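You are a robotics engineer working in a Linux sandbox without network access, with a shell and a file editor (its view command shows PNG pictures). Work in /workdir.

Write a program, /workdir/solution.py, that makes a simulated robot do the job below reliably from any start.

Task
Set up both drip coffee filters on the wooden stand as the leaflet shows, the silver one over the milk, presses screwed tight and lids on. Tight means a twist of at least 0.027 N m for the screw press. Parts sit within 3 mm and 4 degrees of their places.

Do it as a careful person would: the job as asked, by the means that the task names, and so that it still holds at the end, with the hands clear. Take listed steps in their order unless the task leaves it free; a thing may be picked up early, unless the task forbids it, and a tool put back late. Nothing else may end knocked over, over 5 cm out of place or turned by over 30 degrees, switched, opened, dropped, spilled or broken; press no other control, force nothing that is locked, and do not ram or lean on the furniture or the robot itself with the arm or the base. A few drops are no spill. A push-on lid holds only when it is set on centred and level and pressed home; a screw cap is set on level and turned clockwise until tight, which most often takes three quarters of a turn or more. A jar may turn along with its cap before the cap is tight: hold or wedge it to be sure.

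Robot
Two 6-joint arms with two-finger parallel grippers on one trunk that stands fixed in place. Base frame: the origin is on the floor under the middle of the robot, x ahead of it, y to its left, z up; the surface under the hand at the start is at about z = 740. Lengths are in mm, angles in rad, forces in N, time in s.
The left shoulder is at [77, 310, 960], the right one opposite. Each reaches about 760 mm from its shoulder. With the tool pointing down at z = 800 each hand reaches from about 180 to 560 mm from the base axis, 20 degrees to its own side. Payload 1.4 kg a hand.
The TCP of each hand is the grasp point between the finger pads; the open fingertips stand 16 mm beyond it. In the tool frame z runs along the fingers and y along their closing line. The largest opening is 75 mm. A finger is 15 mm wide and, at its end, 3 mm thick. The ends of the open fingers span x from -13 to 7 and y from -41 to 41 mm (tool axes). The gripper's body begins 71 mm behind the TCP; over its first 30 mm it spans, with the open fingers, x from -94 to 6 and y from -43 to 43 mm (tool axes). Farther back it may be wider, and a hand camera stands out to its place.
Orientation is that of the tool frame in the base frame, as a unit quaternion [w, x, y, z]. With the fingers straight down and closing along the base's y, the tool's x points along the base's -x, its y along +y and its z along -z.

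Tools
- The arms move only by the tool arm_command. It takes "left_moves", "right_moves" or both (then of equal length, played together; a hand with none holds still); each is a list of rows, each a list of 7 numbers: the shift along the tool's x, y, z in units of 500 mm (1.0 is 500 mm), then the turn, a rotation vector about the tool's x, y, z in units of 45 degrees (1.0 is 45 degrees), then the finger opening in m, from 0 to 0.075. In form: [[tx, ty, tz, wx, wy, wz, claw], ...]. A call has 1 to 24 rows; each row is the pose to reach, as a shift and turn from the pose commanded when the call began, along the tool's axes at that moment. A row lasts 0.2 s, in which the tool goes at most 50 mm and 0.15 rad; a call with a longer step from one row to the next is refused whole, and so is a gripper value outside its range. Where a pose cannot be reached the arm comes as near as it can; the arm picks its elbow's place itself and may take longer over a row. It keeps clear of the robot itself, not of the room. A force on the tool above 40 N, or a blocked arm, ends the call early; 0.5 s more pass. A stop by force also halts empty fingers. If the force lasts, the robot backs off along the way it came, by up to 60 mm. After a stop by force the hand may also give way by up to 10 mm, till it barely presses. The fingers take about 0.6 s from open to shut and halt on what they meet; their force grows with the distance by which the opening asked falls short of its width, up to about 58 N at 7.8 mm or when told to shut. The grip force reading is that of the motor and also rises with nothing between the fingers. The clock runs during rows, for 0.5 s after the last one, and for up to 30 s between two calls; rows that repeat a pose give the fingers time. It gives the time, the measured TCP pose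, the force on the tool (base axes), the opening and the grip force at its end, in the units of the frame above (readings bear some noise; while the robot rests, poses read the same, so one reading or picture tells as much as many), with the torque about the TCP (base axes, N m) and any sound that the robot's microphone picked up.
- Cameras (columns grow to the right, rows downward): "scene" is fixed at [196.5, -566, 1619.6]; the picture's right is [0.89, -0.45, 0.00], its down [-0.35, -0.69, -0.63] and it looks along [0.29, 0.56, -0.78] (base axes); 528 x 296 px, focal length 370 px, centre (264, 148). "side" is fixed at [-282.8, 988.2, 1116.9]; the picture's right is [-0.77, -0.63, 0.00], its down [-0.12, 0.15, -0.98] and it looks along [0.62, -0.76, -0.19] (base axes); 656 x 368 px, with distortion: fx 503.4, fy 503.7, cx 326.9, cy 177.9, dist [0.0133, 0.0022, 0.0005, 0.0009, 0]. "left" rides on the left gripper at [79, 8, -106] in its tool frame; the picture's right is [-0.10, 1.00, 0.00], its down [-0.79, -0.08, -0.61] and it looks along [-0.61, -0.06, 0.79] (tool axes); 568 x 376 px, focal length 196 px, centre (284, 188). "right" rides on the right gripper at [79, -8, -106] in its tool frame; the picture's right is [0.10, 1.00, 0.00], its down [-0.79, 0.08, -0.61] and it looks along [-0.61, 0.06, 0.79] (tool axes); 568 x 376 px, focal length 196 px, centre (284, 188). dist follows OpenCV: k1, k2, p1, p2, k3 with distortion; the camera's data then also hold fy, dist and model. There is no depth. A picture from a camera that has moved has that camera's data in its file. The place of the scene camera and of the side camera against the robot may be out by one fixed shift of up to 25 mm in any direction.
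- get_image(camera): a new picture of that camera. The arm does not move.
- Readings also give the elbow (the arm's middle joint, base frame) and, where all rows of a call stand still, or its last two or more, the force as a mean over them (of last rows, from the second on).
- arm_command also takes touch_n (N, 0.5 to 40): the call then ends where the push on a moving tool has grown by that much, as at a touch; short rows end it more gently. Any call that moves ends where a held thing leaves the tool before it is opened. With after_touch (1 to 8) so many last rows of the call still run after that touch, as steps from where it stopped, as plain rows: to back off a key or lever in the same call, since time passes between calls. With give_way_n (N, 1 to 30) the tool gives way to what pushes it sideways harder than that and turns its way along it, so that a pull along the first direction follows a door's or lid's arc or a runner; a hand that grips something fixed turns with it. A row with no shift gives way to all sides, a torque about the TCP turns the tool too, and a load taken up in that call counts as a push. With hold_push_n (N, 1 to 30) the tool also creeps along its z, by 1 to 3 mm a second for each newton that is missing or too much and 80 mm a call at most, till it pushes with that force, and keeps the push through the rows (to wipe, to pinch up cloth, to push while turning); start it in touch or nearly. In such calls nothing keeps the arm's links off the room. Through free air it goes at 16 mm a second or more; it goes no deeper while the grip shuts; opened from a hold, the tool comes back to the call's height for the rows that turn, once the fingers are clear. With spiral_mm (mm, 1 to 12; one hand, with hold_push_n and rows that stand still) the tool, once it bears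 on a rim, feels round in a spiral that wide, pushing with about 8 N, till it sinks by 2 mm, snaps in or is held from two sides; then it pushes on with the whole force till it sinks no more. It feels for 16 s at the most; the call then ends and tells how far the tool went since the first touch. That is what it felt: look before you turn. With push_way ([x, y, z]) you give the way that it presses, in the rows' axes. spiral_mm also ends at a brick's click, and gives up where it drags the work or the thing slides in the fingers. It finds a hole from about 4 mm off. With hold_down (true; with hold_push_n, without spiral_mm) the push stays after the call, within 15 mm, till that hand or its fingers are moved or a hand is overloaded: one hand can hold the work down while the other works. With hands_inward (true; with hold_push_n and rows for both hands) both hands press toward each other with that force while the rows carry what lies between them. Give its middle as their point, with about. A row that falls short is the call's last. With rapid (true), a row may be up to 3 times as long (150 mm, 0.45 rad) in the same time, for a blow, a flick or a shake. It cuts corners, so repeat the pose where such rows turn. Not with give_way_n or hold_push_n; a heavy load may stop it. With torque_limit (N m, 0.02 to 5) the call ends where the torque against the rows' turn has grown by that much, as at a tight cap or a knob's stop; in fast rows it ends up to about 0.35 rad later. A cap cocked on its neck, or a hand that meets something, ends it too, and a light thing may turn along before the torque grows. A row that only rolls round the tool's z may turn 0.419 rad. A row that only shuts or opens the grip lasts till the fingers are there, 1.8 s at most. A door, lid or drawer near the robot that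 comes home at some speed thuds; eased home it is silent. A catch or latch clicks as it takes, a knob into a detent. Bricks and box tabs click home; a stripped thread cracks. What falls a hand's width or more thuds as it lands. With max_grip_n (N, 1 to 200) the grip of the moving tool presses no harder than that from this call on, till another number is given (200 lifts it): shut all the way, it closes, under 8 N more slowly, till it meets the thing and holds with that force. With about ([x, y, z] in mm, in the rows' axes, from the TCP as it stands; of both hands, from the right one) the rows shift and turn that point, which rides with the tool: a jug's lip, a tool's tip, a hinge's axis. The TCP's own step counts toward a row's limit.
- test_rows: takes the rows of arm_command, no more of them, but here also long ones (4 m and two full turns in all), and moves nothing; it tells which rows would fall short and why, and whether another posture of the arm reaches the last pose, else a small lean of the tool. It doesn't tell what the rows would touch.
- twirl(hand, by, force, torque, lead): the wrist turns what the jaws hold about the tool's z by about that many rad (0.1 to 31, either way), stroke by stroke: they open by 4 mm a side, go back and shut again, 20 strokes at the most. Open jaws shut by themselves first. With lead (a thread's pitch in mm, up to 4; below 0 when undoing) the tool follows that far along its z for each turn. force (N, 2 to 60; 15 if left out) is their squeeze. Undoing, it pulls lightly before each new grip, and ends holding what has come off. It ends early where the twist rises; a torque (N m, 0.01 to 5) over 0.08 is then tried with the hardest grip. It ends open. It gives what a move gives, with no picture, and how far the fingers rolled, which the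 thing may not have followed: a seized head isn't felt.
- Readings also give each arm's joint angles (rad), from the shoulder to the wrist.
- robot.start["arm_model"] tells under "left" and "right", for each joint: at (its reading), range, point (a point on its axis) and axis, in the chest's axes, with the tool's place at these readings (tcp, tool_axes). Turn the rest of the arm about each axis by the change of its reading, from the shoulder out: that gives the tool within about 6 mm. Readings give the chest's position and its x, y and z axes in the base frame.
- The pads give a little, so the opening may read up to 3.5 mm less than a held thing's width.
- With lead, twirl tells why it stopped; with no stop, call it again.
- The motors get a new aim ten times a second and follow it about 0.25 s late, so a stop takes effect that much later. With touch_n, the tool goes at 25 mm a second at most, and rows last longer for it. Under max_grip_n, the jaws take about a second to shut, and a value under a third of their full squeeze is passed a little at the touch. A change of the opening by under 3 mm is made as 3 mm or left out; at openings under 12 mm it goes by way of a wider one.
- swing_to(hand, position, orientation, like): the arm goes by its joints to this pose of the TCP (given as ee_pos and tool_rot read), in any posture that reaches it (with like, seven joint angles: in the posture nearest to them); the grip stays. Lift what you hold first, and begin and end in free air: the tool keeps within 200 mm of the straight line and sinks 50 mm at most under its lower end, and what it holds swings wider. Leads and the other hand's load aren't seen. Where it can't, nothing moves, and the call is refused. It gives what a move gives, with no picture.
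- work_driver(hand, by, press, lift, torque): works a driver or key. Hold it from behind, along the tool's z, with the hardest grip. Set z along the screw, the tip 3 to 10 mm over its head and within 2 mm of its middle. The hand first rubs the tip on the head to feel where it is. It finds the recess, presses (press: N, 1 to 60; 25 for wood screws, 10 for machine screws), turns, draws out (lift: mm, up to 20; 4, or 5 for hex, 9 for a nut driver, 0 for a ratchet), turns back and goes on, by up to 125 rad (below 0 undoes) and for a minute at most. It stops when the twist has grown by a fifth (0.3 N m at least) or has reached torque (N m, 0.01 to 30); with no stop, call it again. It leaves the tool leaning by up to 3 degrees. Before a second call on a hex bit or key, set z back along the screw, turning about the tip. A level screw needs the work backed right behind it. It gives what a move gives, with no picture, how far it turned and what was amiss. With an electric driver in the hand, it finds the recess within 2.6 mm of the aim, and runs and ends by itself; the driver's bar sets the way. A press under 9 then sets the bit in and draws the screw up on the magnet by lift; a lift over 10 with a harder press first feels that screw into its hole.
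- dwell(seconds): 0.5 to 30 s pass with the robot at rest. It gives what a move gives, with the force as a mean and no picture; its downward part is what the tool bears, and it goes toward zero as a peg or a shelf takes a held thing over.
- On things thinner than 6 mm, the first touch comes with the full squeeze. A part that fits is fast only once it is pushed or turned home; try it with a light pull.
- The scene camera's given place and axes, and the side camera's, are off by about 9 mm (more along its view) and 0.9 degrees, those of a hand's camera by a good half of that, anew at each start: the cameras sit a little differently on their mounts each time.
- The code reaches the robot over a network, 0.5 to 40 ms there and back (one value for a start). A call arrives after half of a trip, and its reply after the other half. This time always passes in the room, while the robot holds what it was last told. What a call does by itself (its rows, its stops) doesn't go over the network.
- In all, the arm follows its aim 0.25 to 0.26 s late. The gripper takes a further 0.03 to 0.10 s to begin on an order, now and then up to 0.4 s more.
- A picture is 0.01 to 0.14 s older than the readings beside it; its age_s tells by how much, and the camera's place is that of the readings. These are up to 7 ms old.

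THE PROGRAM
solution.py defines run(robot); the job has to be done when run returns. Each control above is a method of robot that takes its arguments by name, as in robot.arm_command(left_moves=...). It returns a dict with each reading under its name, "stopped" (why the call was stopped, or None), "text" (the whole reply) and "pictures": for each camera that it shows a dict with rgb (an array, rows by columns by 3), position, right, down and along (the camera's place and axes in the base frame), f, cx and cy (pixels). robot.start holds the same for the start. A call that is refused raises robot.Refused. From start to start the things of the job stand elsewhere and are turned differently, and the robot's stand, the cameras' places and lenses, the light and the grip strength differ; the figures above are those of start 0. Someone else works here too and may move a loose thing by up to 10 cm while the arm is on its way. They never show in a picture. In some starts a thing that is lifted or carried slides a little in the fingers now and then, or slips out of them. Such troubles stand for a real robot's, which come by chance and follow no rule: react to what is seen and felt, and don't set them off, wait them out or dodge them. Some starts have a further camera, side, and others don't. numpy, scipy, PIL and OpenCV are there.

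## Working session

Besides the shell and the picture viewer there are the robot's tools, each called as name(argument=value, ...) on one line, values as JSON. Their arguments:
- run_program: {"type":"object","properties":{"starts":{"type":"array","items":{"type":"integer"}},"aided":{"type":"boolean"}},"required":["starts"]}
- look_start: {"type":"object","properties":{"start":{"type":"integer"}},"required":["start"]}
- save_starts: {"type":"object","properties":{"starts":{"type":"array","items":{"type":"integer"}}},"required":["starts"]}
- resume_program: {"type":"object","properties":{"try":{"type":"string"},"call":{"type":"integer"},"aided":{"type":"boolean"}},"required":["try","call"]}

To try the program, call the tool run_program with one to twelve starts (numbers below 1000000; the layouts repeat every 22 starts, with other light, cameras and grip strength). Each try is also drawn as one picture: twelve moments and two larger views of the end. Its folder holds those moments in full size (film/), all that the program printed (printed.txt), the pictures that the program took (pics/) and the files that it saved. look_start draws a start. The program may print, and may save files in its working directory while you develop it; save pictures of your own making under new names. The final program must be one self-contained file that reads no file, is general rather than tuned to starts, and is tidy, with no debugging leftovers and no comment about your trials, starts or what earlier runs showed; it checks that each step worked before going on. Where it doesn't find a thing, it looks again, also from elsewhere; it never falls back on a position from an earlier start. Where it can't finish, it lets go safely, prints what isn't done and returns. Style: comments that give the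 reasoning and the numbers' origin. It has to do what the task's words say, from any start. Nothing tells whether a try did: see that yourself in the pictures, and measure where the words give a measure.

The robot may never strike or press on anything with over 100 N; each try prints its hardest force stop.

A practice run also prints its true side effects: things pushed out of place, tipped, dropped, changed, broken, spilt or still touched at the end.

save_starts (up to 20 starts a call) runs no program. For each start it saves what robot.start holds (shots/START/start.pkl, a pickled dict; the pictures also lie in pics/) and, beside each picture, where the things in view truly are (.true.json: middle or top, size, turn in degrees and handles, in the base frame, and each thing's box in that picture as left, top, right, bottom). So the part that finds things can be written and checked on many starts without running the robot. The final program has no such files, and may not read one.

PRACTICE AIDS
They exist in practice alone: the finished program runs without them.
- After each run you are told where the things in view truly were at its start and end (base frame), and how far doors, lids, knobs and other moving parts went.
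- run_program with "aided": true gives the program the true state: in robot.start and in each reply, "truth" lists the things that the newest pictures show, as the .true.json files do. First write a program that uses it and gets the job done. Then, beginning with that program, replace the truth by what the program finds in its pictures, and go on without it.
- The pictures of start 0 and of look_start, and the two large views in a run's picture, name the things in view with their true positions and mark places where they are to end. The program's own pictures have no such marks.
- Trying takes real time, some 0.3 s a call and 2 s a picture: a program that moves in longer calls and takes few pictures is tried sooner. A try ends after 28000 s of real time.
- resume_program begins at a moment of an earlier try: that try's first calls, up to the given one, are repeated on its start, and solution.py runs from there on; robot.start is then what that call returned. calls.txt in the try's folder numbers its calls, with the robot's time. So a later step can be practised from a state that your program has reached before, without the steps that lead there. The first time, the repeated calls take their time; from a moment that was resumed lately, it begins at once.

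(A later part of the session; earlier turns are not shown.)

```bash
cd /workdir && cat src/a_geometry.py src/b_things.py
```

```text
import contextlib
import copy
import itertools
from dataclasses import dataclass

import cv2
import numpy as np

UP = np.array([0.0, 0.0, 1.0])
TABLE = 740.0
BOARD = 748.0


def rot(vector):
    return cv2.Rodrigues(np.asarray(vector, float))[0]


def rotvec(matrix):
    skew = np.array([matrix[2, 1] - matrix[1, 2], matrix[0, 2] - matrix[2, 0], matrix[1, 0] - matrix[0, 1]]) / 2
    sine = norm(skew)
    return skew if sine < 1e-9 else skew * np.arctan2(sine, (np.trace(matrix) - 1) / 2) / sine


def norm(vector):
    return np.linalg.norm(vector, axis=-1)


def unit(vector):
    return vector / (norm(vector)[..., None] + 1e-12)


def nearest_rotation(matrix):
    u, _, v = np.linalg.svd(matrix)
    return u @ v


def leaning(axis):
    """The shortest turn that takes the vertical to this axis."""
    return rot(unit(np.cross(UP, axis)) * np.arccos(np.clip(axis[2], -1, 1)))


def facing(yaw, tilt):
    """The tool pointing down, tipped forward by tilt and headed along yaw (degrees), its jaws level."""
    return rot(UP * np.radians(yaw)) @ rot([0, -np.radians(tilt), 0]) @ np.diag([-1.0, 1.0, -1.0])


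JOINTS = [0, 1, 3, 4, 5, 6]


class Chain:
    def __init__(self, start, hand):
        model, chest = start["arm_model"][hand], np.array(start["chest position"])
        self.zero = np.array(model["at"])[JOINTS]
        self.low, self.high = np.array(model["range"])[JOINTS].T
        self.points = np.array(model["point"])[JOINTS] + chest
        self.axes = unit(np.array(model["axis"])[JOINTS])
        self.tcp = np.array(model["tcp"]) + chest
        self.tool = nearest_rotation(np.array(model["tool_axes"]).T)
        # Restate the chain with the first joint at 0 and the three wrist axes square to each other.
        square = self.zero.copy()
        square[0], square[4] = 0, np.pi / 2
        self.tcp, self.tool, self.points, self.axes = self.forward(square)
        self.zero = square
        self.wrist = self.points[5] + self.axes[5] * ((self.points[4] - self.points[5]) @ self.axes[5])
        self.wrist_axes = np.array([self.axes[3], self.axes[4], np.cross(self.axes[3], self.axes[4])]).T

    def forward(self, q):
        turn, shift, points, axes = np.eye(3), np.zeros(3), [], []
        for point, axis, angle in zip(self.points, self.axes, q - self.zero):
            points.append(turn @ point + shift)
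            axes.append(turn @ axis)
            turn = turn @ rot(axis * angle)
            shift = points[-1] - turn @ point
        return turn @ self.tcp + shift, turn @ self.tool, np.array(points), np.array(axes)

    def inverse(self, position, tool):
        turn = tool @ self.tool.T
        wrist = position + turn @ (self.wrist - self.tcp) - self.points[0]
        yaw = np.arctan2(wrist[1], wrist[0])
        back = rot(-UP * yaw)
        m = self.wrist_axes.T @ back @ turn @ self.wrist_axes
        pitch, swing, roll = np.arctan2(-m[1, 2], m[2, 2]), np.arcsin(m[0, 2]), np.arctan2(m[0, 1], m[0, 0])
        # Shoulder and elbow make a triangle in the arm's plane, written here as complex numbers z + ix.
        flat = lambda v: complex(v[2], v[0])
        upper, fore = flat(self.points[2] - self.points[1]), flat(self.points[3] - self.points[2])
        goal = flat(back @ wrist + self.points[0] - self.points[1])
        goal -= flat(self.wrist - self.points[3]) * np.exp(1j * pitch)
        cosine = (abs(goal) ** 2 - abs(upper) ** 2 - abs(fore) ** 2) / (2 * abs(upper) * abs(fore))
        if abs(cosine) > 1:
            return None
        elbow = np.arccos(cosine) - np.angle(fore / upper)
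        shoulder = np.angle(goal / (upper + fore * np.exp(1j * elbow)))
        return self.zero + [yaw * self.axes[0, 2], shoulder, elbow, pitch - shoulder - elbow, swing, roll]


@dataclass(eq=False)
class Shape:
    """A round part, measured up from its foot."""

    name: str
    rims: list
    walls: list
    discs: list
    height: float
    rise: float
    entry: float
    grip_height: float
    grip_width: float
    opening: float
    leeway: tuple
    weight: float = 0.3
    sure: float = 0.42


ALL, NEAR, FAR = 0, 1, -1
GLASS = Shape("glass", rims=[(28.2, 82, ALL), (24.6, 82, ALL), (27.5, 0.5, NEAR)], walls=[(28, 0, 82)], discs=[],
              height=82, rise=0, entry=10, grip_height=58, grip_width=55.5, opening=70, leeway=(3, 5), weight=1.6,
              sure=0.24)
SAUCER = Shape("saucer", rims=[(40, 8, FAR), (39.7, 6.4, NEAR), (27.5, 17, FAR), (29.3, 17, NEAR), (29.2, 8.3, NEAR)],
               walls=[(23.5, 0, 6), (40, 6, 8), (29.3, 8, 17)], discs=[(40, 7)],
               height=17, rise=76, entry=6, grip_height=15.5, grip_width=58.8, opening=72, leeway=(3, 2.3))
CHAMBER = Shape("chamber", rims=[(24.1, 52, ALL), (25.7, 0.4, NEAR)], walls=[(26, 0, 52)], discs=[(26, 0)],
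                height=52, rise=8, entry=9, grip_height=34, grip_width=51.5, opening=65, leeway=(3, 4))
PRESS = Shape("press", rims=[(21.8, 2, FAR), (21.8, 0, NEAR), (6.8, 33, FAR)],
              walls=[(22, 0, 2), (4.4, 2, 21), (7, 21, 33)], discs=[(22, 1), (7, 32)],
              height=33, rise=21, entry=31, grip_height=28.5, grip_width=13.8, opening=23, leeway=(2.5, 2.3))
LID = Shape("lid", rims=[(28.6, 7, FAR), (28.6, 6, NEAR), (6.2, 24.6, FAR), (6.4, 13.3, NEAR)],
            walls=[(22.5, 0, 6), (29, 6, 7), (6.5, 13, 25)], discs=[(28.6, 6.5), (18, 10), (6.5, 24)],
            height=25, rise=46, entry=6, grip_height=21.5, grip_width=12.8, opening=30, leeway=(2.5, 2.3))

STAND_HALF = np.array([115.0, 60.0])
STAND_TOP = 761.0
RECESS_FLOOR = 751.0
RECESS_RADIUS = 29.4
RECESS_AT = 60.0


class Unknown:
    """Numbers that the pictures refine: how far they now lie from their prior, and how far they may."""

    def __init__(self, spread):
        self.spread = np.array(spread, float)
        self.value = np.zeros(len(self.spread))


class Thing:
    def __init__(self, position, turn):
        self.put(position, turn, np.zeros(6))

    def put(self, position, turn, spread, axes=np.eye(3)):
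        self.prior, self.axes, self.error = (np.array(position, float), turn), axes, Unknown(spread)

    def renew(self, position, turn, spread):
        """Stay here, but be drawn toward that pose."""
        value = np.concatenate([self.position - position, rotvec(self.turn @ turn.T)])
        self.put(position, turn, spread)
        self.error.value += value * (self.error.spread > 0)

    def loosen(self, spread):
        self.put(self.position, self.turn, spread)

    @property
    def position(self):
        return self.prior[0] + self.axes @ self.error.value[:3]

    @property
    def turn(self):
        return rot(self.axes @ self.error.value[3:]) @ self.prior[1]

    def twists(self):
        return np.vstack([slides(self.axes.T), turns(self.position, self.axes.T)])


def slides(directions):
    return np.hstack([directions, np.zeros_like(directions)])


def turns(points, directions):
    return np.hstack([np.cross(points, directions), directions])


def line(start, end, count):
    share = (np.arange(count) + 0.5)[:, None] / count
    return np.hstack([start + share * np.subtract(end, start), np.tile(unit(np.subtract(end, start)), (count, 1))])


def arc(radius, height, start, end, count):
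    angle = start + (end - start) * (np.arange(count) + 0.5) / count
    c, s, zero = np.cos(angle), np.sin(angle), np.zeros(count)
    return np.array([radius * c, radius * s, zero + height, -s, c, zero]).T


def outline(shape, distance, step):
    """Points and tangents of the edges seen from this distance along x, one every step mm."""
    pieces = []
    for radius, height, side in shape.rims:
        graze = np.arccos(radius / max(distance, radius))
        start, end = {ALL: (0, 2 * np.pi), NEAR: (-graze, graze), FAR: (graze, 2 * np.pi - graze)}[side]
        pieces.append(arc(radius, height, start, end, int(np.ceil(radius * (end - start) / step))))
    for radius, low, high in shape.walls:
        if high - low > 7:
            x = radius ** 2 / max(distance, radius)
            for y in np.sqrt(radius ** 2 - x ** 2) * np.array([1, -1]):
                pieces.append(line([x, y, low], [x, y, high], int(np.ceil((high - low) / step))))
    return pieces


def toward(eye, position, axis):
    """Axes with z along the part's axis and x toward the eye, and the eye's distance from that axis."""
    across = np.cross(axis, eye - position)
    y = unit(across)
    return np.stack([np.cross(y, axis), y, axis + 0 * y], -1), norm(across)


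def beyond(a, b):
    """The distance from a square corner, from the distances outside of its two faces; below 0 inside."""
    return np.hypot(np.maximum(a, 0), np.maximum(b, 0)) + np.minimum(np.maximum(a, b), 0)


class Part(Thing):
    def __init__(self, name, shape, position=np.zeros(3), axis=UP):
        super().__init__(position, leaning(axis))
        self.name, self.shape = name, shape
        self.below, self.may_be_seated, self.seated, self.tight = None, False, False, False

    @property
    def axis(self):
        return self.turn[:, 2]

    @property
    def lean(self):
        return np.degrees(np.arccos(min(self.axis[2], 1)))

    def edges(self, eye, step):
        frame, distance = toward(eye, self.position, self.axis)
        local = np.vstack(outline(self.shape, distance, step))
        return self.position + local[:, :3] @ frame.T, local[:, 3:] @ frame.T

    def distance(self, points):
        local = (points - self.position) @ self.turn
        out, up = norm(local[..., :2]), local[..., 2]
        return np.min([beyond(out - radius, np.maximum(low - up, up - high)) for radius, low, high in self.shape.walls], 0)

    def may_hide(self, eye, thing):
        aside = norm(np.cross(unit(thing.position - eye), self.position - eye))
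        return self.shape is not GLASS and (aside < 130 or isinstance(thing, Stand))

    def hides(self, eye, points):
        hidden = np.zeros(len(points), bool)
        start, way = (points - self.position) @ self.turn, unit(eye - points) @ self.turn
        for radius, height in self.shape.discs:
            far = (height - start[:, 2]) / (way[:, 2] + 1e-9)
            hidden |= (far > 1) & (norm(start[:, :2] + far[:, None] * way[:, :2]) < radius - 0.5)
        a, b = (way[:, :2] ** 2).sum(1), (start[:, :2] * way[:, :2]).sum(1)
        for radius, low, high in self.shape.walls:
            square = b ** 2 - a * ((start[:, :2] ** 2).sum(1) - (radius - 0.3) ** 2)
            for sign in (1, -1):
                far = (sign * np.sqrt(abs(square)) - b) / a
                height = start[:, 2] + far * way[:, 2]
                hidden |= (square > 0) & (far > 1) & (height > low) & (height < high) & (far < norm(eye - points))
        return hidden


class Box(Thing):
    def __init__(self, centre, yaw, half, top):
        super().__init__([*centre, TABLE], rot(UP * yaw))
        self.half, self.top = np.array(half), top

    def distance(self, points):
        outside = abs((points - self.position) @ self.turn)[..., :2] - self.half
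        return beyond(beyond(outside[..., 0], outside[..., 1]), points[..., 2] - self.top)


class Trug(Box):
    def edges(self, eye, step):
        """The straight parts of the rim, between its rounded corners."""
        corners = np.column_stack([self.half * [[1, 1], [-1, 1], [-1, -1], [1, -1]], [self.top - TABLE] * 4])
        local = np.vstack([line(0.9 * a + 0.1 * b, 0.1 * a + 0.9 * b, 25) for a, b in zip(corners, np.roll(corners, -1, 0))])
        return self.position + local[:, :3] @ self.turn.T, local[:, 3:] @ self.turn.T

    def may_hide(self, eye, thing):
        return False


class Stand(Box):
    name = "stand"

    def __init__(self, centre, yaw):
        super().__init__(centre, yaw, STAND_HALF, STAND_TOP)

    def recess(self, side):
        return self.position + self.turn @ [side * RECESS_AT, 0, RECESS_FLOOR - TABLE]

    def edges(self, eye, step):
        eye, top = (eye - self.position) @ self.turn, STAND_TOP - TABLE
        corners = STAND_HALF * [[1, 1], [-1, 1], [-1, -1], [1, -1]]
        pieces = [arc(RECESS_RADIUS, top, 0, 2 * np.pi, int(185 / step)) + [x, 0, 0, 0, 0, 0]
                  for x in (RECESS_AT, -RECESS_AT)]
        for a, b in zip(corners, np.roll(corners, -1, 0)):
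            seen = (eye[:2] - a) @ unit(a + b) > 0
            for height in (top, 1.2) if seen else (top,):
                pieces.append(line([*a, height], [*b, height], int(norm(b - a) / step / 2)))
        local = np.vstack(pieces)
        return self.position + local[:, :3] @ self.turn.T, local[:, 3:] @ self.turn.T

    def may_hide(self, eye, thing):
        return thing is not self

    def hides(self, eye, points):
        local = (points - self.position) @ self.turn
        return (abs(local[:, :2]) < STAND_HALF - 1).all(1) & (local[:, 2] < STAND_TOP - TABLE - 0.5)


# One finger in the tool frame, y counted from its inner face.
FINGER_BACK = np.array([[6.5, 2.2, 13.5], [6.5, 7.1, -12.5], [6.5, 24.0, -52.0]])
FINGER_FACE = np.array([[-6.0, 0, 11.5], [-14.0, 0, 3.0], [-26.0, 0, -14.5]])
FINGER_HULL = np.array([[7, 0, 16], [7, 3, 16], [-8, 0, 16], [-8, 3, 16], [7, 8, -13], [7, 0, -62], [7, 27, -62],
                        [-62, 0, -62], [-62, 27, -62]], float)
PALM_HULL = np.array([[x, y, z] for x in (7, -94) for y in (-62, 62) for z in (-58, -130)], float)


def on_finger(points, side, opening):
    return (points + [0, opening / 2, 0]) * [1, side, 1]


def finger_edges(opening):
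    pieces = []
    for side in (1, -1):
        for corners in (FINGER_BACK, FINGER_FACE):
            corners = on_finger(corners, side, opening)
            pieces += [line(a, b, int(norm(b - a) / 3)) for a, b in zip(corners, corners[1:])]
    return np.vstack(pieces)


def grid(*steps):
    return np.stack(np.meshgrid(*steps, indexing="ij"), -1).reshape(-1, len(steps))


def hand_balls(opening):
    """The hand as balls in the tool frame, one row of x, y, z and radius each."""
    finger = [[x, y, z, 0] for z in (16, 8, 0, -8, -16, -26, -36, -47, -58)
              for x in np.linspace(7, np.interp(z, [-58, 16], [-60, -8]), 3)
              for y in (opening / 2, opening / 2 + np.interp(z, [-58, -13, 16], [26, 7.5, 3]))]
    rack = grid([-3, -30, -56, -83], [0, 25, opening / 2 + 22], [-72, -92], [11])
    half = np.vstack([finger, rack])
    body = grid([-44], [0], [-115, -150, -190, -230], [48])
    camera = [[30, 0, -125, 12], [55, 0, -122, 12], [85, 5, -113, 19], [85, -5, -113, 19]]
    return np.vstack([half, half * [1, -1, 1, 1], body, camera])
```

```bash
cd /workdir && cat src/c_vision.py src/d_arm.py
```

```text
class Hand:
    """How one arm and its camera truly lie against their readings."""

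    def __init__(self, start, name):
        self.name, self.chain = name, Chain(start, name)
        self.side = 1 if name == "left" else -1
        position, tool = self.chain.forward(np.array(start["arm_model"][name]["at"])[JOINTS])[:2]
        eye, look = camera_of(start["pictures"][name])
        self.mount = (eye - position) @ tool, tool.T @ look
        self.mount_shift = np.zeros(3)
        self.error = Unknown([0.006] * 3 + [0.05] * 3 + [15] * 3 + [0.5] * 3 + [0.006] * 3 + [0.015] * 2)
        self.play = np.zeros(6)

    def footing(self):
        turn, shoulder = rot([*self.error.value[15:], 0]), self.chain.points[0]
        return turn, self.error.value[6:9] + shoulder - turn @ shoulder

    def forward(self, q):
        turn, shift = self.footing()
        position, tool, points, axes = self.chain.forward(q + self.error.value[:6])
        return turn @ position + shift, turn @ tool, points @ turn.T + shift, axes @ turn.T

    def inverse(self, position, tool):
        turn, shift = self.footing()
        q = self.chain.inverse((position - shift) @ turn, turn.T @ tool)
        return None if q is None else q - self.error.value[:6]

    def camera(self, position, tool):
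        value = self.error.value
        return position + tool @ (self.mount[0] + self.mount_shift + value[9:12]), tool @ rot(value[12:15]) @ self.mount[1]


def camera_of(picture):
    axes = np.array([picture["right"], picture["down"], picture["along"]], float)
    return np.array(picture["position"], float), nearest_rotation(axes.T)


def sample(image, pixels):
    flat = (pixels.reshape(-1, 2) - 0.5).astype(np.float32)
    # remap takes at most 32767 rows or columns.
    padded = np.vstack([flat, np.zeros((256 - len(flat) % 256, 2), np.float32)]).reshape(-1, 256, 2)
    values = cv2.remap(image, padded, None, cv2.INTER_LINEAR, borderMode=cv2.BORDER_REPLICATE)
    return values.reshape(padded.shape[0] * 256, -1)[:len(flat)].reshape(pixels.shape[:-1] + (values[0, 0].size,))


class View:
    def __init__(self, hand, picture, opening):
        self.hand, self.opening = hand, opening
        self.focal, self.centre = picture["f"], np.array([picture["cx"], picture["cy"]])
        self.image = cv2.GaussianBlur(picture["rgb"].astype(np.float32), (0, 0), 0.6)
        eye, look = camera_of(picture)
        tool = look @ hand.mount[1].T
        self.q = hand.chain.inverse(eye - tool @ hand.mount[0], tool) + hand.play
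        self.error = Unknown([0.003, 0.002, 0.002, 0.003, 0.003, 0.003])
        self.others = []
        self.update()
        self.mask_hand()

    def update(self):
        self.position, self.tool, points, axes = self.hand.forward(self.q + self.error.value)
        self.eye, self.look = self.hand.camera(self.position, self.tool)
        self.joint_twists = turns(points, axes)
        self.hand_twists = np.vstack([self.joint_twists, slides(np.eye(3)), slides(self.tool.T),
                                      turns(self.eye, self.tool.T), turns(points[0], np.eye(3)[:2])])

    def mask_hand(self):
        self.free, self.field = np.ones(self.image.shape[:2], np.uint8), None
        for hull in (PALM_HULL, on_finger(FINGER_HULL, 1, self.opening), on_finger(FINGER_HULL, -1, self.opening)):
            pixels = self.project(self.position + hull @ self.tool.T)[0]
            cv2.fillConvexPoly(self.free, cv2.convexHull(pixels.astype(np.int32)), 0)
        self.free = cv2.erode(self.free, np.ones((7, 7), np.uint8), borderValue=0)

    def project(self, points):
        local = (points - self.eye) @ self.look
        depth = np.maximum(local[..., 2], 1)
        return local[..., :2] / depth[..., None] * self.focal + self.centre, depth

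    def ground(self, pixels, height):
        rays = np.hstack([(pixels - self.centre) / self.focal, np.ones((len(pixels), 1))]) @ self.look.T
        return self.eye + rays * ((height - self.eye[2]) / np.minimum(rays[:, 2], -1e-6))[:, None]

    def shows(self, pixels):
        index = np.clip(pixels, 0, np.array(self.free.shape[::-1]) - 1).astype(int)
        return self.free[index[..., 1], index[..., 0]] > 0

    def colours(self, points):
        pixels = self.project(points)[0]
        return sample(self.image, pixels), self.shows(pixels)

    def normals(self, points, tangents):
        pixels, depth = self.project(points)
        along = unit(self.project(points + 0.1 * tangents)[0] - pixels)
        return pixels, along[..., ::-1] * [1, -1], depth

    def find_edges(self, pixels, normals, reach):
        steps = np.arange(-reach - 1, reach + 1.1, 0.5)
        lines = pixels[:, None] + normals[:, None] * steps[:, None]
        profile = sum(sample(self.image, lines + normals[:, None, ::-1] * [k, -k]) for k in (-1, 0, 1)) / 3
        slope = norm(profile[:, 2:] - profile[:, :-2])
        before, here, after, steps = slope[:, :-2], slope[:, 1:-1], slope[:, 2:], steps[2:-2]
        merit = ((here > before) & (here >= after)) * np.sqrt(here) * np.exp(-(steps / reach) ** 2)
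        best = np.arange(len(pixels)), merit.argmax(1)
        bend = np.minimum(before[best] - 2 * here[best] + after[best], -1e-6)
        offset = steps[best[1]] + 0.25 * (before[best] - after[best]) / bend
        strength = np.where(merit[best] > 0, here[best], 0)
        return pixels + normals * np.where(strength > 0, offset, 0)[:, None], strength ** 2 / (strength ** 2 + 8 ** 2)

    def directions(self, blur, others):
        """The direction of the edge near each pixel as a doubled angle, scaled by how sure it is, and the mask."""
        if self.field is None:
            across, down = (cv2.Sobel(self.image, cv2.CV_32F, *way, scale=1 / 8) for way in ((1, 0), (0, 1)))
            xx, yy, xy = (across * across).sum(2), (down * down).sum(2), (across * down).sum(2)
            sure = self.free / (xx + yy + 6 ** 2)
            self.field = np.dstack([(yy - xx) * sure, -2 * xy * sure, self.free])
        field = self.field.copy()
        for other in others:
            pixels, depth = self.project(other.edges(self.eye, 8)[0])
            if depth.min() > 20:
                hull = cv2.convexHull(pixels.astype(np.int32))
                cv2.fillConvexPoly(field, hull, 0)
                cv2.polylines(field, [hull], True, 0, 3)
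        return cv2.GaussianBlur(field, (0, 0), blur)

    def misfit(self, points, targets, normals):
        pixels, depth = self.project(points)
        inward = -((pixels - self.centre) * normals).sum(1, keepdims=True)
        pull = np.hstack([normals * self.focal, inward]) @ self.look.T / depth[:, None]
        return ((pixels - targets) * normals).sum(1), np.hstack([pull, np.cross(points, pull)])


def visible(view, thing, others):
    """The points of the thing's edges that the view can show, in the thing's own axes, their pixels and normals."""
    points, tangents = thing.edges(view.eye, 3.5 * norm(view.eye - thing.position) / view.focal)
    pixels, normals, _ = view.normals(points, tangents)
    keep = view.shows(pixels)
    for other in [*others, *view.others]:
        if keep.any() and other.may_hide(view.eye, thing):
            keep &= ~other.hides(view.eye, points)
    return (points[keep] - thing.position) @ thing.turn, pixels[keep], normals[keep]


def match(view, thing, others, reach):
    local, pixels, normals = visible(view, thing, others)
    targets, weights = view.find_edges(pixels, normals, reach)
    return local, targets, normals, weights


def adjust(matches, owners, scales):
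    """Gauss-Newton steps on the owners' errors. An edge that misses by over scale pixels counts less and less."""
    unknowns = [owner.error for owner in owners]
    ends = np.cumsum([len(unknown.value) for unknown in unknowns])
    where = {owner: np.arange(end - len(owner.error.value), end) for owner, end in zip(owners, ends)}
    stiffness = 1 / np.maximum(np.concatenate([unknown.spread for unknown in unknowns]), 1e-5) ** 2
    for scale in scales:
        normal = np.diag(stiffness)
        gradient = stiffness * np.concatenate([unknown.value for unknown in unknowns])
        for view, thing, local, targets, normals, weights in matches:
            miss, wrench = view.misfit(thing.position + local @ thing.turn.T, targets, normals)
            weights = weights / (1 + (miss / scale) ** 2) / (2 * min(scale, 1)) ** 2
            moves = {thing: thing.twists(), view: -view.joint_twists, view.hand: -view.hand_twists}
            index = np.concatenate([where[owner] for owner in moves if owner in where])
            jacobian = wrench @ np.vstack([moves[owner] for owner in moves if owner in where]).T
            normal[np.ix_(index, index)] += (jacobian.T * weights) @ jacobian
            gradient[index] += jacobian.T @ (weights * miss)
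        step = np.linalg.solve(normal, -gradient)
        for owner in owners:
            owner.error.value += step[where[owner]]
        for view in {found[0] for found in matches}:
            view.update()


def fit(views, things, reaches, others=(), also=(), still=False):
    """Draw the things' edges onto the pictures' edges, looking fewer pixels aside each round."""
    for reach in reaches:
        matches = [(view, thing, *match(view, thing, [*things, *others], reach)) for view in views for thing in things]
        matches = [found for found in matches if len(found[2])]
        adjust(matches, [*things, *also], [0.2 + reach / 6] * (0 if still else 3))
    for thing in things:
        thing.agreement, thing.points_seen = 0.0, sum(len(found[2]) for found in matches if found[1] is thing)
    for view, thing, local, targets, normals, weights in matches:
        miss = view.misfit(thing.position + local @ thing.turn.T, targets, normals)[0]
        thing.agreement += (weights * np.exp(-miss ** 2 / 2)).sum() / thing.points_seen


def register(view, things, others, owners, span=14):
    """Slide the things' whole outline over the picture to where it fits best, and let the owners' errors follow.

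    A rim has look-alikes a few pixels away, which would catch a search that begins edge by edge."""
    outlines = [visible(view, thing, [*things, *others]) for thing in things]
    pixels, normals = (np.vstack([found[k] for found in outlines]) for k in (1, 2))
    shifts = grid(*[np.arange(-span, span + 1.0)] * 2)
    seen = sample(view.directions(1.0, ()), pixels + shifts[:, None])
    scores = seen[..., 0] @ (normals[:, 1] ** 2 - normals[:, 0] ** 2) - 2 * seen[..., 1] @ normals.prod(1)
    shift = shifts[scores.argmax()]
    adjust([(view, thing, local, pixels + shift, normals, np.ones(len(local)))
            for thing, (local, pixels, normals) in zip(things, outlines)], owners, (30, 30))


def likeness(views, shape, positions, axes, blur, others=()):
    """For each of many poses, how well the pictures' edges run along the shape's: about 0 by chance, 1 at best."""
    total = np.zeros((2, len(positions), len(outline(shape, 100, 10))))
    for view in views:
        frames, distances = toward(view.eye, positions, axes)
        field, size = view.directions(blur, others), norm(view.eye - positions.mean(0)) / view.focal
        pieces = outline(shape, max(np.median(distances), 50), max(4 * size, 5))
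        local = np.vstack(pieces).astype(np.float32)
        means = np.repeat(np.diag([1 / len(piece) for piece in pieces]), [len(piece) for piece in pieces], 0)
        frames, origins = (frames.transpose(0, 2, 1) @ view.look).astype(np.float32), (positions - view.eye) @ view.look
        for first in range(0, len(positions), 1000):
            some = slice(first, first + 1000)
            points = local[:, :3] @ frames[some] + origins[some, None].astype(np.float32)
            tangents = local[:, 3:] @ frames[some]
            flat = points[..., :2] / np.maximum(points[..., 2:], 1)
            along = (tangents[..., :2] - flat * tangents[..., 2:]).view(np.complex64)[..., 0]
            seen = sample(field, flat * np.float32(view.focal) + view.centre.astype(np.float32))
            doubled = along * along / (abs(along) ** 2 + 1e-9)
            total[:, some] += np.array([seen[..., 0] * doubled.real + seen[..., 1] * doubled.imag, seen[..., 2]]) @ means
    # Each rim and wall counts alike, and by the root of its score, so that one long straight edge can't carry a shape.
    weights = total[1] + 0.1 * len(views)
    scores = np.maximum(total[0] / weights, 0)
    weights *= np.sqrt([len(piece) for piece in pieces])
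    return (np.sqrt(scores) * weights).sum(1) / weights.sum(1)


def fit_camera_mount(views):
    """Shift the camera on its mount till the fingers' outline lies where these pictures, all with one opening, have it."""
    hand = views[0].hand
    # The fingers are dark in every picture, the background in few.
    merged = copy.copy(views[0])
    merged.image = np.sort([view.image.max(2) for view in views], 0)[-2]
    edges = finger_edges(merged.opening)
    points, tangents = merged.position + edges[:, :3] @ merged.tool.T, edges[:, 3:] @ merged.tool.T

    def outline_from(shift):
        return merged.normals(points - merged.tool @ shift, tangents)[:2]

    def contrast(shift):
        pixels, normals = outline_from(shift)
        return abs(sample(merged.image, pixels + 2 * normals) - sample(merged.image, pixels - 2 * normals)).sum()

    shift = np.array(max(itertools.product(np.arange(-18, 19, 3.0), repeat=3), key=contrast))
    for reach in (5, 3, 2, 2):
        pixels, normals = outline_from(shift)
        targets, weights = merged.find_edges(pixels, normals, reach)
        miss, wrench = merged.misfit(points - merged.tool @ shift, targets, normals)
        weights = np.sqrt(weights / (1 + (miss / (reach / 4)) ** 2))
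        shift += np.linalg.lstsq(wrench[:, :3] @ merged.tool * weights[:, None], miss * weights, rcond=None)[0]
    hand.mount_shift = shift
    for view in views:
        view.update()
        view.mask_hand()


class Trouble(Exception):
    """A step went wrong in a way that a fresh look and another go may mend."""


class Stopped(Trouble):
    """The robot ended a move early."""


OPEN = 75.0
STIFFNESS = np.array([80, 80, 80, 10, 10, 10]) * 1000.0
FRICTION = np.array([3.6, 4.5, 5.5, 4.6, 5.0, 5.0]) / 1000
PLAY = np.array([2.2, 0, 0, 0.4, 0.7, 0.4]) / 1000
FRICTION_PER_REACH = np.array([0, 0.018, 0, 0, 0, 0]) / 1000


def between(start, end, shares):
    turn = rotvec(end[1] @ start[1].T)
    return [(start[0] + (end[0] - start[0]) * share, rot(turn * share) @ start[1]) for share in shares]


def gap(start, end):
    """The way between two poses in mm, with a turn counted at the 300 mm from the fingertips to the wrist."""
    return max(norm(end[0] - start[0]), 300 * norm(rotvec(end[1] @ start[1].T)))


def eased(count):
    share = np.arange(1, count + 1) / count
    return share / 2 + (1 - np.cos(np.pi * share)) / 4


class Arm(Hand):
    def __init__(self, robot, name):
        super().__init__(robot.start, name)
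        self.robot, self.reading = robot, robot.start
        self.command = self.q
        self.rest = self.chain.forward(self.q)[:2]
        self.opening = OPEN
        self.lift = 0.0
        self.droop = np.zeros(6)
        self.trim = np.zeros(6)
        self.held = self.hold = None

    def read(self, key):
        return np.array(self.reading[f"{self.name}_{key}"])

    @property
    def motors(self):
        return self.read("joint angles")[JOINTS]

    @property
    def q(self):
        return self.motors + self.play

    @property
    def pose(self):
        return self.forward(self.q + self.trim)[:2]

    @property
    def parked(self):
        return norm(self.pose[0] - self.rest[0]) < 40

    def bearing(self, point):
        x, y, _ = point - self.chain.points[0]
        return np.degrees(np.arctan2(y, x))

    def solve(self, pose):
        q = self.inverse(*pose)
        inside = q is not None and (q > self.chain.low + 0.06).all() and (q < self.chain.high - 0.06).all()
        return q - self.trim if inside and q[2] > 0.45 else None

    def send(self, commands, turned_at=None, **limits):
        links = self.q if turned_at is None else turned_at
        for first in range(0, len(commands), 24):
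            origin, axes = self.chain.forward(self.command)[:2]
            poses = [self.chain.forward(q)[:2] for q in commands[first:first + 24]]
            rows = [[*((p - origin) @ axes / 500).tolist(), *(rotvec(axes.T @ r) / (np.pi / 4)).tolist(),
                     self.opening / 1000] for p, r in poses]
            self.reading = self.robot.arm_command(**{self.name + "_moves": rows}, **limits)
            self.command = commands[first:first + 24][-1]
            self.play = np.clip(links - self.motors, -PLAY, PLAY)
            if self.reading["stopped"]:
                self.command, self.lift = self.motors, 0.0
                raise Stopped(f"the {self.name} arm was stopped: {self.reading['stopped']}")

    def balance(self, q, lift):
        """The command that holds these joint angles while the hand bears this many N, and the friction about it."""
        position, _, points, axes = self.forward(q)
        torque = np.cross(axes, position - points)[:, 2] * lift
        return q + self.droop + torque / STIFFNESS, FRICTION + FRICTION_PER_REACH * norm((points[3] - points[0])[:2])

    def follow(self, poses, lift=None, free=True, **limits):
        lifts = np.linspace(self.lift, self.lift if lift is None else lift, len(poses) + 1)[1:]
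        commands, last, way, run = [self.command], self.q, np.zeros(6), np.zeros(6)
        for pose, self.lift in zip(poses, lifts):
            q = self.solve(pose)
            if q is None:
                raise Trouble(f"the {self.name} arm can't reach {pose[0].round()}")
            moves = abs(q - last) > 0.0009
            run = np.where(moves & (np.sign(q - last) != way), 0, run) + moves * abs(q - last)
            way, last = np.where(moves, np.sign(q - last), way), np.where(moves, q, last)
            centre, friction = self.balance(q, self.lift)
            command = centre + np.where(way, way * (friction + PLAY), -self.play)
            rows = int(gap(self.chain.forward(commands[-1]), self.chain.forward(command)) / 42) + 1
            commands += list(np.linspace(commands[-1], command, rows + 1)[1:])
        self.send(commands[1:] + commands[-1:], last - way * run, **limits)
        if free:
            self.droop += (q - self.q) * np.interp(run, [0.003, 0.005, 0.2], [0, 0.25, 0.5])

    def move(self, *stops, speed=30.0, **how):
        poses = [self.pose]
        for stop in stops:
            rows = gap(poses[-1], stop) / speed
            poses += between(poses[-1], stop, eased(int(rows + 2.5)))
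        self.follow(poses[1:], **how)

    def nudge(self, point, way):
        """Shift this point of the hand by a small level way with the wrist alone, whose steps are the finest."""
        q = self.q + self.trim
        points, axes = self.forward(q)[2:]
        step = np.zeros(6)
        step[3:5] = np.linalg.solve(np.cross(axes, point - points)[3:5, :2].T, way[:2])
        self.follow([self.forward(q + step * share)[:2] for share in (0.6, 1)], free=False)

    def grip(self, opening, **limits):
        self.send([self.balance(self.motors, self.lift)[0]])
        self.opening = opening
        self.send([self.command], **limits)

    def grips(self, shape):
        return abs(self.read("grip_width") - shape.grip_width) < 3.5

    def look(self):
        picture = self.robot.get_image(camera=self.name)["pictures"][self.name]
        return View(self, picture, float(self.read("grip_width")))
```

```bash
cd /workdir && cat src/e_finding.py src/f_planning.py
```

```text
def brown_patch(view):
    """The ground points of the largest patch of the stand's brown in the middle of the table."""
    red, green, blue = cv2.blur(view.image, (3, 3)).transpose(2, 0, 1) + 1
    brown = (red > 1.24 * green) & (red < 2.2 * green) & (green < 1.65 * blue) & (red > 50) & (view.free > 0)
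    brown = cv2.morphologyEx(brown.astype(np.uint8), cv2.MORPH_OPEN, np.ones((5, 5), np.uint8))
    patches = [view.ground(contour[:, 0] + 0.5, (TABLE + STAND_TOP) / 2)[:, :2].astype(np.float32)
               for contour in cv2.findContours(brown, cv2.RETR_EXTERNAL, cv2.CHAIN_APPROX_NONE)[0]]
    patches = [patch for patch in patches if norm(patch - [500, 0]).max() < 380]
    return max(patches, key=cv2.contourArea, default=None)


def sight_stand(view):
    """The stand as this one view alone has it, or None."""
    patch = brown_patch(view)
    if patch is None:
        return None
    centre, sides, angle = cv2.minAreaRect(patch)
    if not (190 < max(sides) < 310 and 100 < min(sides) < 190):
        return None
    stand = Stand(centre, np.radians(angle + 90 * (sides[1] > sides[0])))
    stand.loosen([20, 20, 20, 0.06, 0.06, 0.1])
    fit([view], [stand], (10, 8, 5, 3, 2))
    return stand if stand.agreement > 0.6 else None


def calibrate(views, hands):
    """Find the stand, and with it, as a target of known size, the errors of these hands."""
    sightings = [(view, stand) for view in views for stand in [sight_stand(view)] if stand]
    if len(sightings) < 2 or any(sum(view.hand is hand for view, _ in sightings) < 2 for hand in hands):
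        return None
    heading = sightings[0][1].turn[:, 0]
    stand = Stand(np.median([seen.position[:2] for _, seen in sightings], 0), np.arctan2(heading[1], heading[0]))
    stand.loosen([50, 50, 0, 0, 0, 0.3])
    matches = []
    for view, seen in sightings:
        local, *found = match(view, seen, [], 2)
        matches.append((view, stand, local if seen.turn[:, 0] @ heading > 0 else local * [-1, -1, 1], *found))
    adjust(matches, [stand, *hands, *dict(sightings)], (30, 30, 10, 3, 1, 1))
    for view in views:
        view.update()
    fit(views, [stand], (6, 4, 2), also=[*hands, *views])
    return stand


LEANS = np.array([UP] + [rot(UP * way) @ rot([0.28, 0, 0]) @ UP for way in np.radians(np.arange(0, 360, 30))])


def settle_on(views, part, positions, axes, others):
    """Move the part to the likeliest of these poses and refine that. Gives how sure that find is, 0 to 1."""
    best = likeness(views, part.shape, positions, axes, 1.2, others).argmax()
    part.put(positions[best], leaning(axes[best]), [5, 5, 3, 0.1, 0.1, 0])
    fit(views, [part], (4, 2), others)
    return part.agreement * likeness(views, part.shape, part.position[None], part.axis[None], 0.7, others)[0]


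def candidates(views, shape, stand, known, clutter):
    """The likeliest places for this shape on the views' side of the table, upright or leaning off a board."""
    hand = views[0].hand
    places = grid(np.arange(220, 740, 4), hand.side * np.arange(-40, 560, 4), [BOARD - 2])
    places = places[norm((places - hand.chain.points[0])[:, :2]) < REACH]
    places[stand.distance(places) < 0, 2] = STAND_TOP
    for thing in known + clutter:
        places = places[thing.distance(places + 10 * UP) > 0]
    scores = likeness(views, shape, places, np.tile(UP, (len(places), 1)), 1.3, known)
    for _ in range(5):
        place = places[scores.argmax()]
        scores[norm(places - place) < 30] = -1
        part = Part("", shape)
        sureness = settle_on(views, part, *poses_round(shape, place), known)
        middle = part.position + part.axis * shape.height / 2
        if norm((middle - hand.chain.points[0])[:2]) < REACH and all(
                thing.distance(part.position + 10 * UP) > 0 for thing in known + clutter):
            yield sureness, part, silverness(views, part)


def poses_round(shape, place):
    """The feet and axes of a part that stands or leans near this place."""
    near = grid(*[np.linspace(-1, 1, 9) * (6 + shape.height / 8)] * 2, [0])
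    axes = np.repeat(LEANS, len(near), 0)
    return place + np.tile(near, (len(LEANS), 1)) - (axes - UP) * [1, 1, 0] * shape.height / 2, axes


REACH = 690.0


def silverness(views, part):
    """Above 0 for what belongs to the silver filter. The presses are alike, so the left one does."""
    if part.shape is PRESS:
        return part.position[1]
    ratios = []
    for view in views:
        frame = toward(view.eye, part.position, part.axis)[0]
        spots = [[6, 0, 22], [25, 0, 14]] if part.shape is GLASS else [[10, y, part.shape.height / 3] for y in (-12, 12)]
        (first, second), shown = view.colours(part.position + np.array(spots) @ frame.T)
        if shown.all() and part.shape is GLASS:
            # Milk is a lit surface 22 mm up over a shaded wall (1.5 times as bright); an empty glass is nearly even.
            ratios.append(first.sum() / second.sum() / 1.33)
        elif shown.all():
            # Red paint gives 3 times as much red as green, steel about as much.
            ratios.append(1.8 * (first[1] + second[1]) / (first[0] + second[0]))
    return np.median(ratios) - 1 if ratios else 0.0


def find_trug(views):
    """The blue trug as two boxes, its rim and the washing heaped in it, or none."""
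    cells = grid(np.arange(250, 850, 4), np.arange(-850, 850, 4), [TRUG_RIM])
    shown, blue = np.zeros((2, len(cells)))
    for view in views:
        colours, seen = view.colours(cells)
        shown += seen
        blue += seen & (colours[:, 2] > 1.25 * colours[:, 0]) & (colours[:, 1] > colours[:, 0])
    points = cells[(shown >= 3) & (blue == shown)]
    if len(points) < 200:
        return []
    centre, sides, angle = cv2.minAreaRect(points[norm(points - np.median(points, 0)) < 260, :2].astype(np.float32))
    # The near walls look blue at rim height too, so that box is only a first guess, to be fitted to the rim's edges.
    near, trugs = [view for view in views if norm(view.eye[:2] - centre) < 550], []
    for shift in grid([-25, 0, 25], [-25, 0, 25]):
        trugs.append(Trug(centre + shift, np.radians(angle + 90 * (sides[1] > sides[0])), TRUG_HALF, TRUG_RIM))
        trugs[-1].loosen([30, 30, 0, 0, 0, 0.2])
        fit(near, trugs[-1:], (14, 10, 6, 4, 2))
    trug = max(trugs, key=lambda trug: trug.agreement)
    return [Box(trug.position[:2], np.arctan2(*trug.turn[1::-1, 0]), TRUG_HALF + margin, top)
            for margin, top in ((8, TRUG_RIM), (-20, TRUG_RIM + 35))]


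TRUG_HALF = np.array([150, 117.5])
TRUG_RIM = 825.0


def find_parts(views, missing, stand, known, clutter):
    """Search for these parts. What is found is blanked out for the rest. Gives those that weren't found."""
    known, lost = list(known), []
    for shape in (SAUCER, LID, CHAMBER, PRESS, GLASS):
        wanted = [part for part in missing if part.shape is shape]
        if not wanted:
            continue
        pool = [entry for hand in {view.hand for view in views}
                for entry in candidates([view for view in views if view.hand is hand], shape, stand, known, clutter)]
        finds = []
        for sureness, seen, silver in sorted(pool, key=lambda entry: -entry[0]):
            if sureness > shape.sure and all(norm(seen.position - other.position) > 40 for _, other in finds):
                finds.append((silver, seen))
        note("pool", shape.name, sorted([round(float(e[0]), 2) for e in pool])[::-1][:4], [round(float(f[0]), 2) for f in finds[:2]])
        finds = sorted(finds[:len(wanted)], key=lambda find: -find[0])
        if len(finds) < len(wanted):
            lost += wanted
            continue
        for part, (_, seen) in zip(wanted, finds):
            part.put(seen.position, seen.turn, [5, 5, 3, 0.1, 0.1, 0])
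            known.append(part)
    return lost


PAD = np.array([2.5, 0.0, 11.0])
CRUISE = BOARD + GLASS.height + 10
SINK = 5.0
TILTS = range(10, 76, 5)


def planned_hold(shape, tilt):
    """A hold is the part's foot and its axis in the tool frame. This one has the pads on the axis at grip height."""
    axis = facing(0, tilt)[2]
    return PAD - axis * shape.grip_height, axis


def stance(hold, position, axis, yaw):
    """The tool's pose that has a part held so at this position and along this axis, the hand headed along yaw."""
    foot, up = hold
    across = unit([0, 1, 0] - up[1] * up)
    tool = leaning(axis) @ rot(UP * np.radians(yaw)) @ np.array([np.cross(across, up), across, up])
    return position - tool @ foot, tool


def raised(pose, height):
    return pose[0] + UP * height, pose[1]


def backed(pose, distance):
    """Drawn back halfway between straight up and along the fingers, which lifts the low camera as it goes."""
    return pose[0] + unit(UP - pose[1][:, 2]) * distance, pose[1]


def part_balls(shape, hold):
    foot, axis = hold
    radius = max(wall[0] for wall in shape.walls)
    ring = arc(radius, 0, 0, 2 * np.pi, 12)[:, :3] @ leaning(axis).T
    return np.hstack([foot + np.vstack([ring, np.zeros(3)]), np.zeros((13, 1))])


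def clearances(poses, balls, obstacles, floor=BOARD):
    """For each pose, how near these balls of the hand come to the obstacles and, all but the fingers, to the floor."""
    points = np.array([position + balls[:, :3] @ tool.T for position, tool in poses])
    nearest = np.where(balls[:, 3] > 0, points[..., 2] - floor, np.inf)
    for obstacle in obstacles:
        nearest = np.minimum(nearest, obstacle.distance(points))
    return (nearest - balls[:, 3]).min(1)


def strain(arm, poses, balls, obstacles, floor=BOARD):
    """What speaks against working through these poses: 0 is easy, 10 tight, infinity out of the question."""
    joints = [arm.solve(pose) for pose in poses]
    if any(q is None for q in joints):
        return np.inf
    room = clearances(poses, balls, obstacles, floor).min()
    if room < 0:
        return np.inf
    return max(16 - room, 0) ** 2 / 10 + 25 * max(1.2 - joints[0][2], 0)


def best_heading(arm, shape, hold, position, axis, obstacles, hover):
    """The strain and the yaw of the easiest way to have the part there, come down to it by hover mm, and draw back."""
    balls, options = hand_balls(shape.opening), []
    for aside in range(-80, 81, 10):
        yaw = arm.bearing(position) + aside
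        pose = stance(hold, position, axis, yaw)
        poses = [pose, raised(pose, hover), backed(pose, 35), backed(pose, 75)]
        tilt = np.degrees(np.arccos(-pose[1][2, 2]))
        liking = abs(aside) / 30 + abs(tilt - 28) / 15 + max(tilt - 50, 0) / 5
        options.append((strain(arm, poses, balls, obstacles, min(BOARD, position[2])) + liking, yaw))
    return min(options)


def route(arm, goal, obstacles):
    """The stops of the lowest way to the goal, up, across and down, that keeps 25 mm clear once it is under way."""
    start, balls = arm.pose, hand_balls(max(arm.opening, arm.read("grip_width")))
    if arm.held:
        balls = np.vstack([balls, part_balls(arm.held.shape, arm.hold) + [0, 0, 0, 12]])

    def lifted(pose, height):
        pose = raised(pose, max(height - pose[0][2], 0))
        inward = unit((arm.chain.points[0] - pose[0]) * [1, 1, 0])
        for _ in range(20):
            if arm.solve(pose) is not None:
                break
            pose = pose[0] + 8 * inward, pose[1]
        return pose

    lowest = CRUISE - min((balls[:, :3] @ tool[2] - balls[:, 3]).min() for _, tool in (start, goal))
    options = []
    for height in np.arange(lowest, 1081, 20):
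        stops = [start, lifted(start, height), lifted(goal, height), goal]
        poses = [start] + [pose for a, b in zip(stops, stops[1:])
                           for pose in between(a, b, np.linspace(0, 1, int(gap(a, b) / 15) + 2)[1:])]
        if all(arm.solve(pose) is not None for pose in poses[1:]):
            room, points = clearances(poses, balls, obstacles, TABLE), np.array([pose[0] for pose in poses])
            wanted = np.minimum(room[0] + 0.4 * norm(points - start[0]), room[-1] + 0.4 * norm(points - goal[0]))
            shortfall = (np.minimum(wanted, 25) - room).max()
            options.append((shortfall + (height - lowest) / 30, [b for a, b in zip(stops, stops[1:]) if gap(a, b) > 1]))
            if shortfall <= 1:
                break
    if not options:
        raise Trouble(f"the {arm.name} arm has no way to {goal[0].round()}")
    note("route", round(min(option[0] for option in options)), len(options))
    return min(options, key=lambda option: option[0])[1] or [goal]


def about(pose, point, angle):
    """The pose swung by this many degrees round the vertical through the point."""
    turn = rot(UP * np.radians(angle))
    return point + turn @ (pose[0] - point), turn @ pose[1]


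def widest_stroke(arm, tilt, position, obstacles):
    """The degrees through which the hand can turn a press at this position in one go, and the yaw to begin at."""
    yaws = arm.bearing(position) + np.arange(90, -91, -5)
    poses = [stance(planned_hold(PRESS, tilt), position, UP, yaw) for yaw in yaws]
    rooms = clearances([raised(pose, -SINK) for pose in poses], hand_balls(PRESS.opening), obstacles)
    best, run = (0, 0.0), []
    for yaw, pose, room in zip(yaws, poses, rooms):
        q = arm.solve(pose)
        fits = room > 10 and q is not None and q[2] > 0.65 and arm.solve(backed(pose, 45)) is not None
        run = run + [yaw] if fits else []
        best = max(best, (run[0] - yaw, run[0])) if run else best
    return best
```

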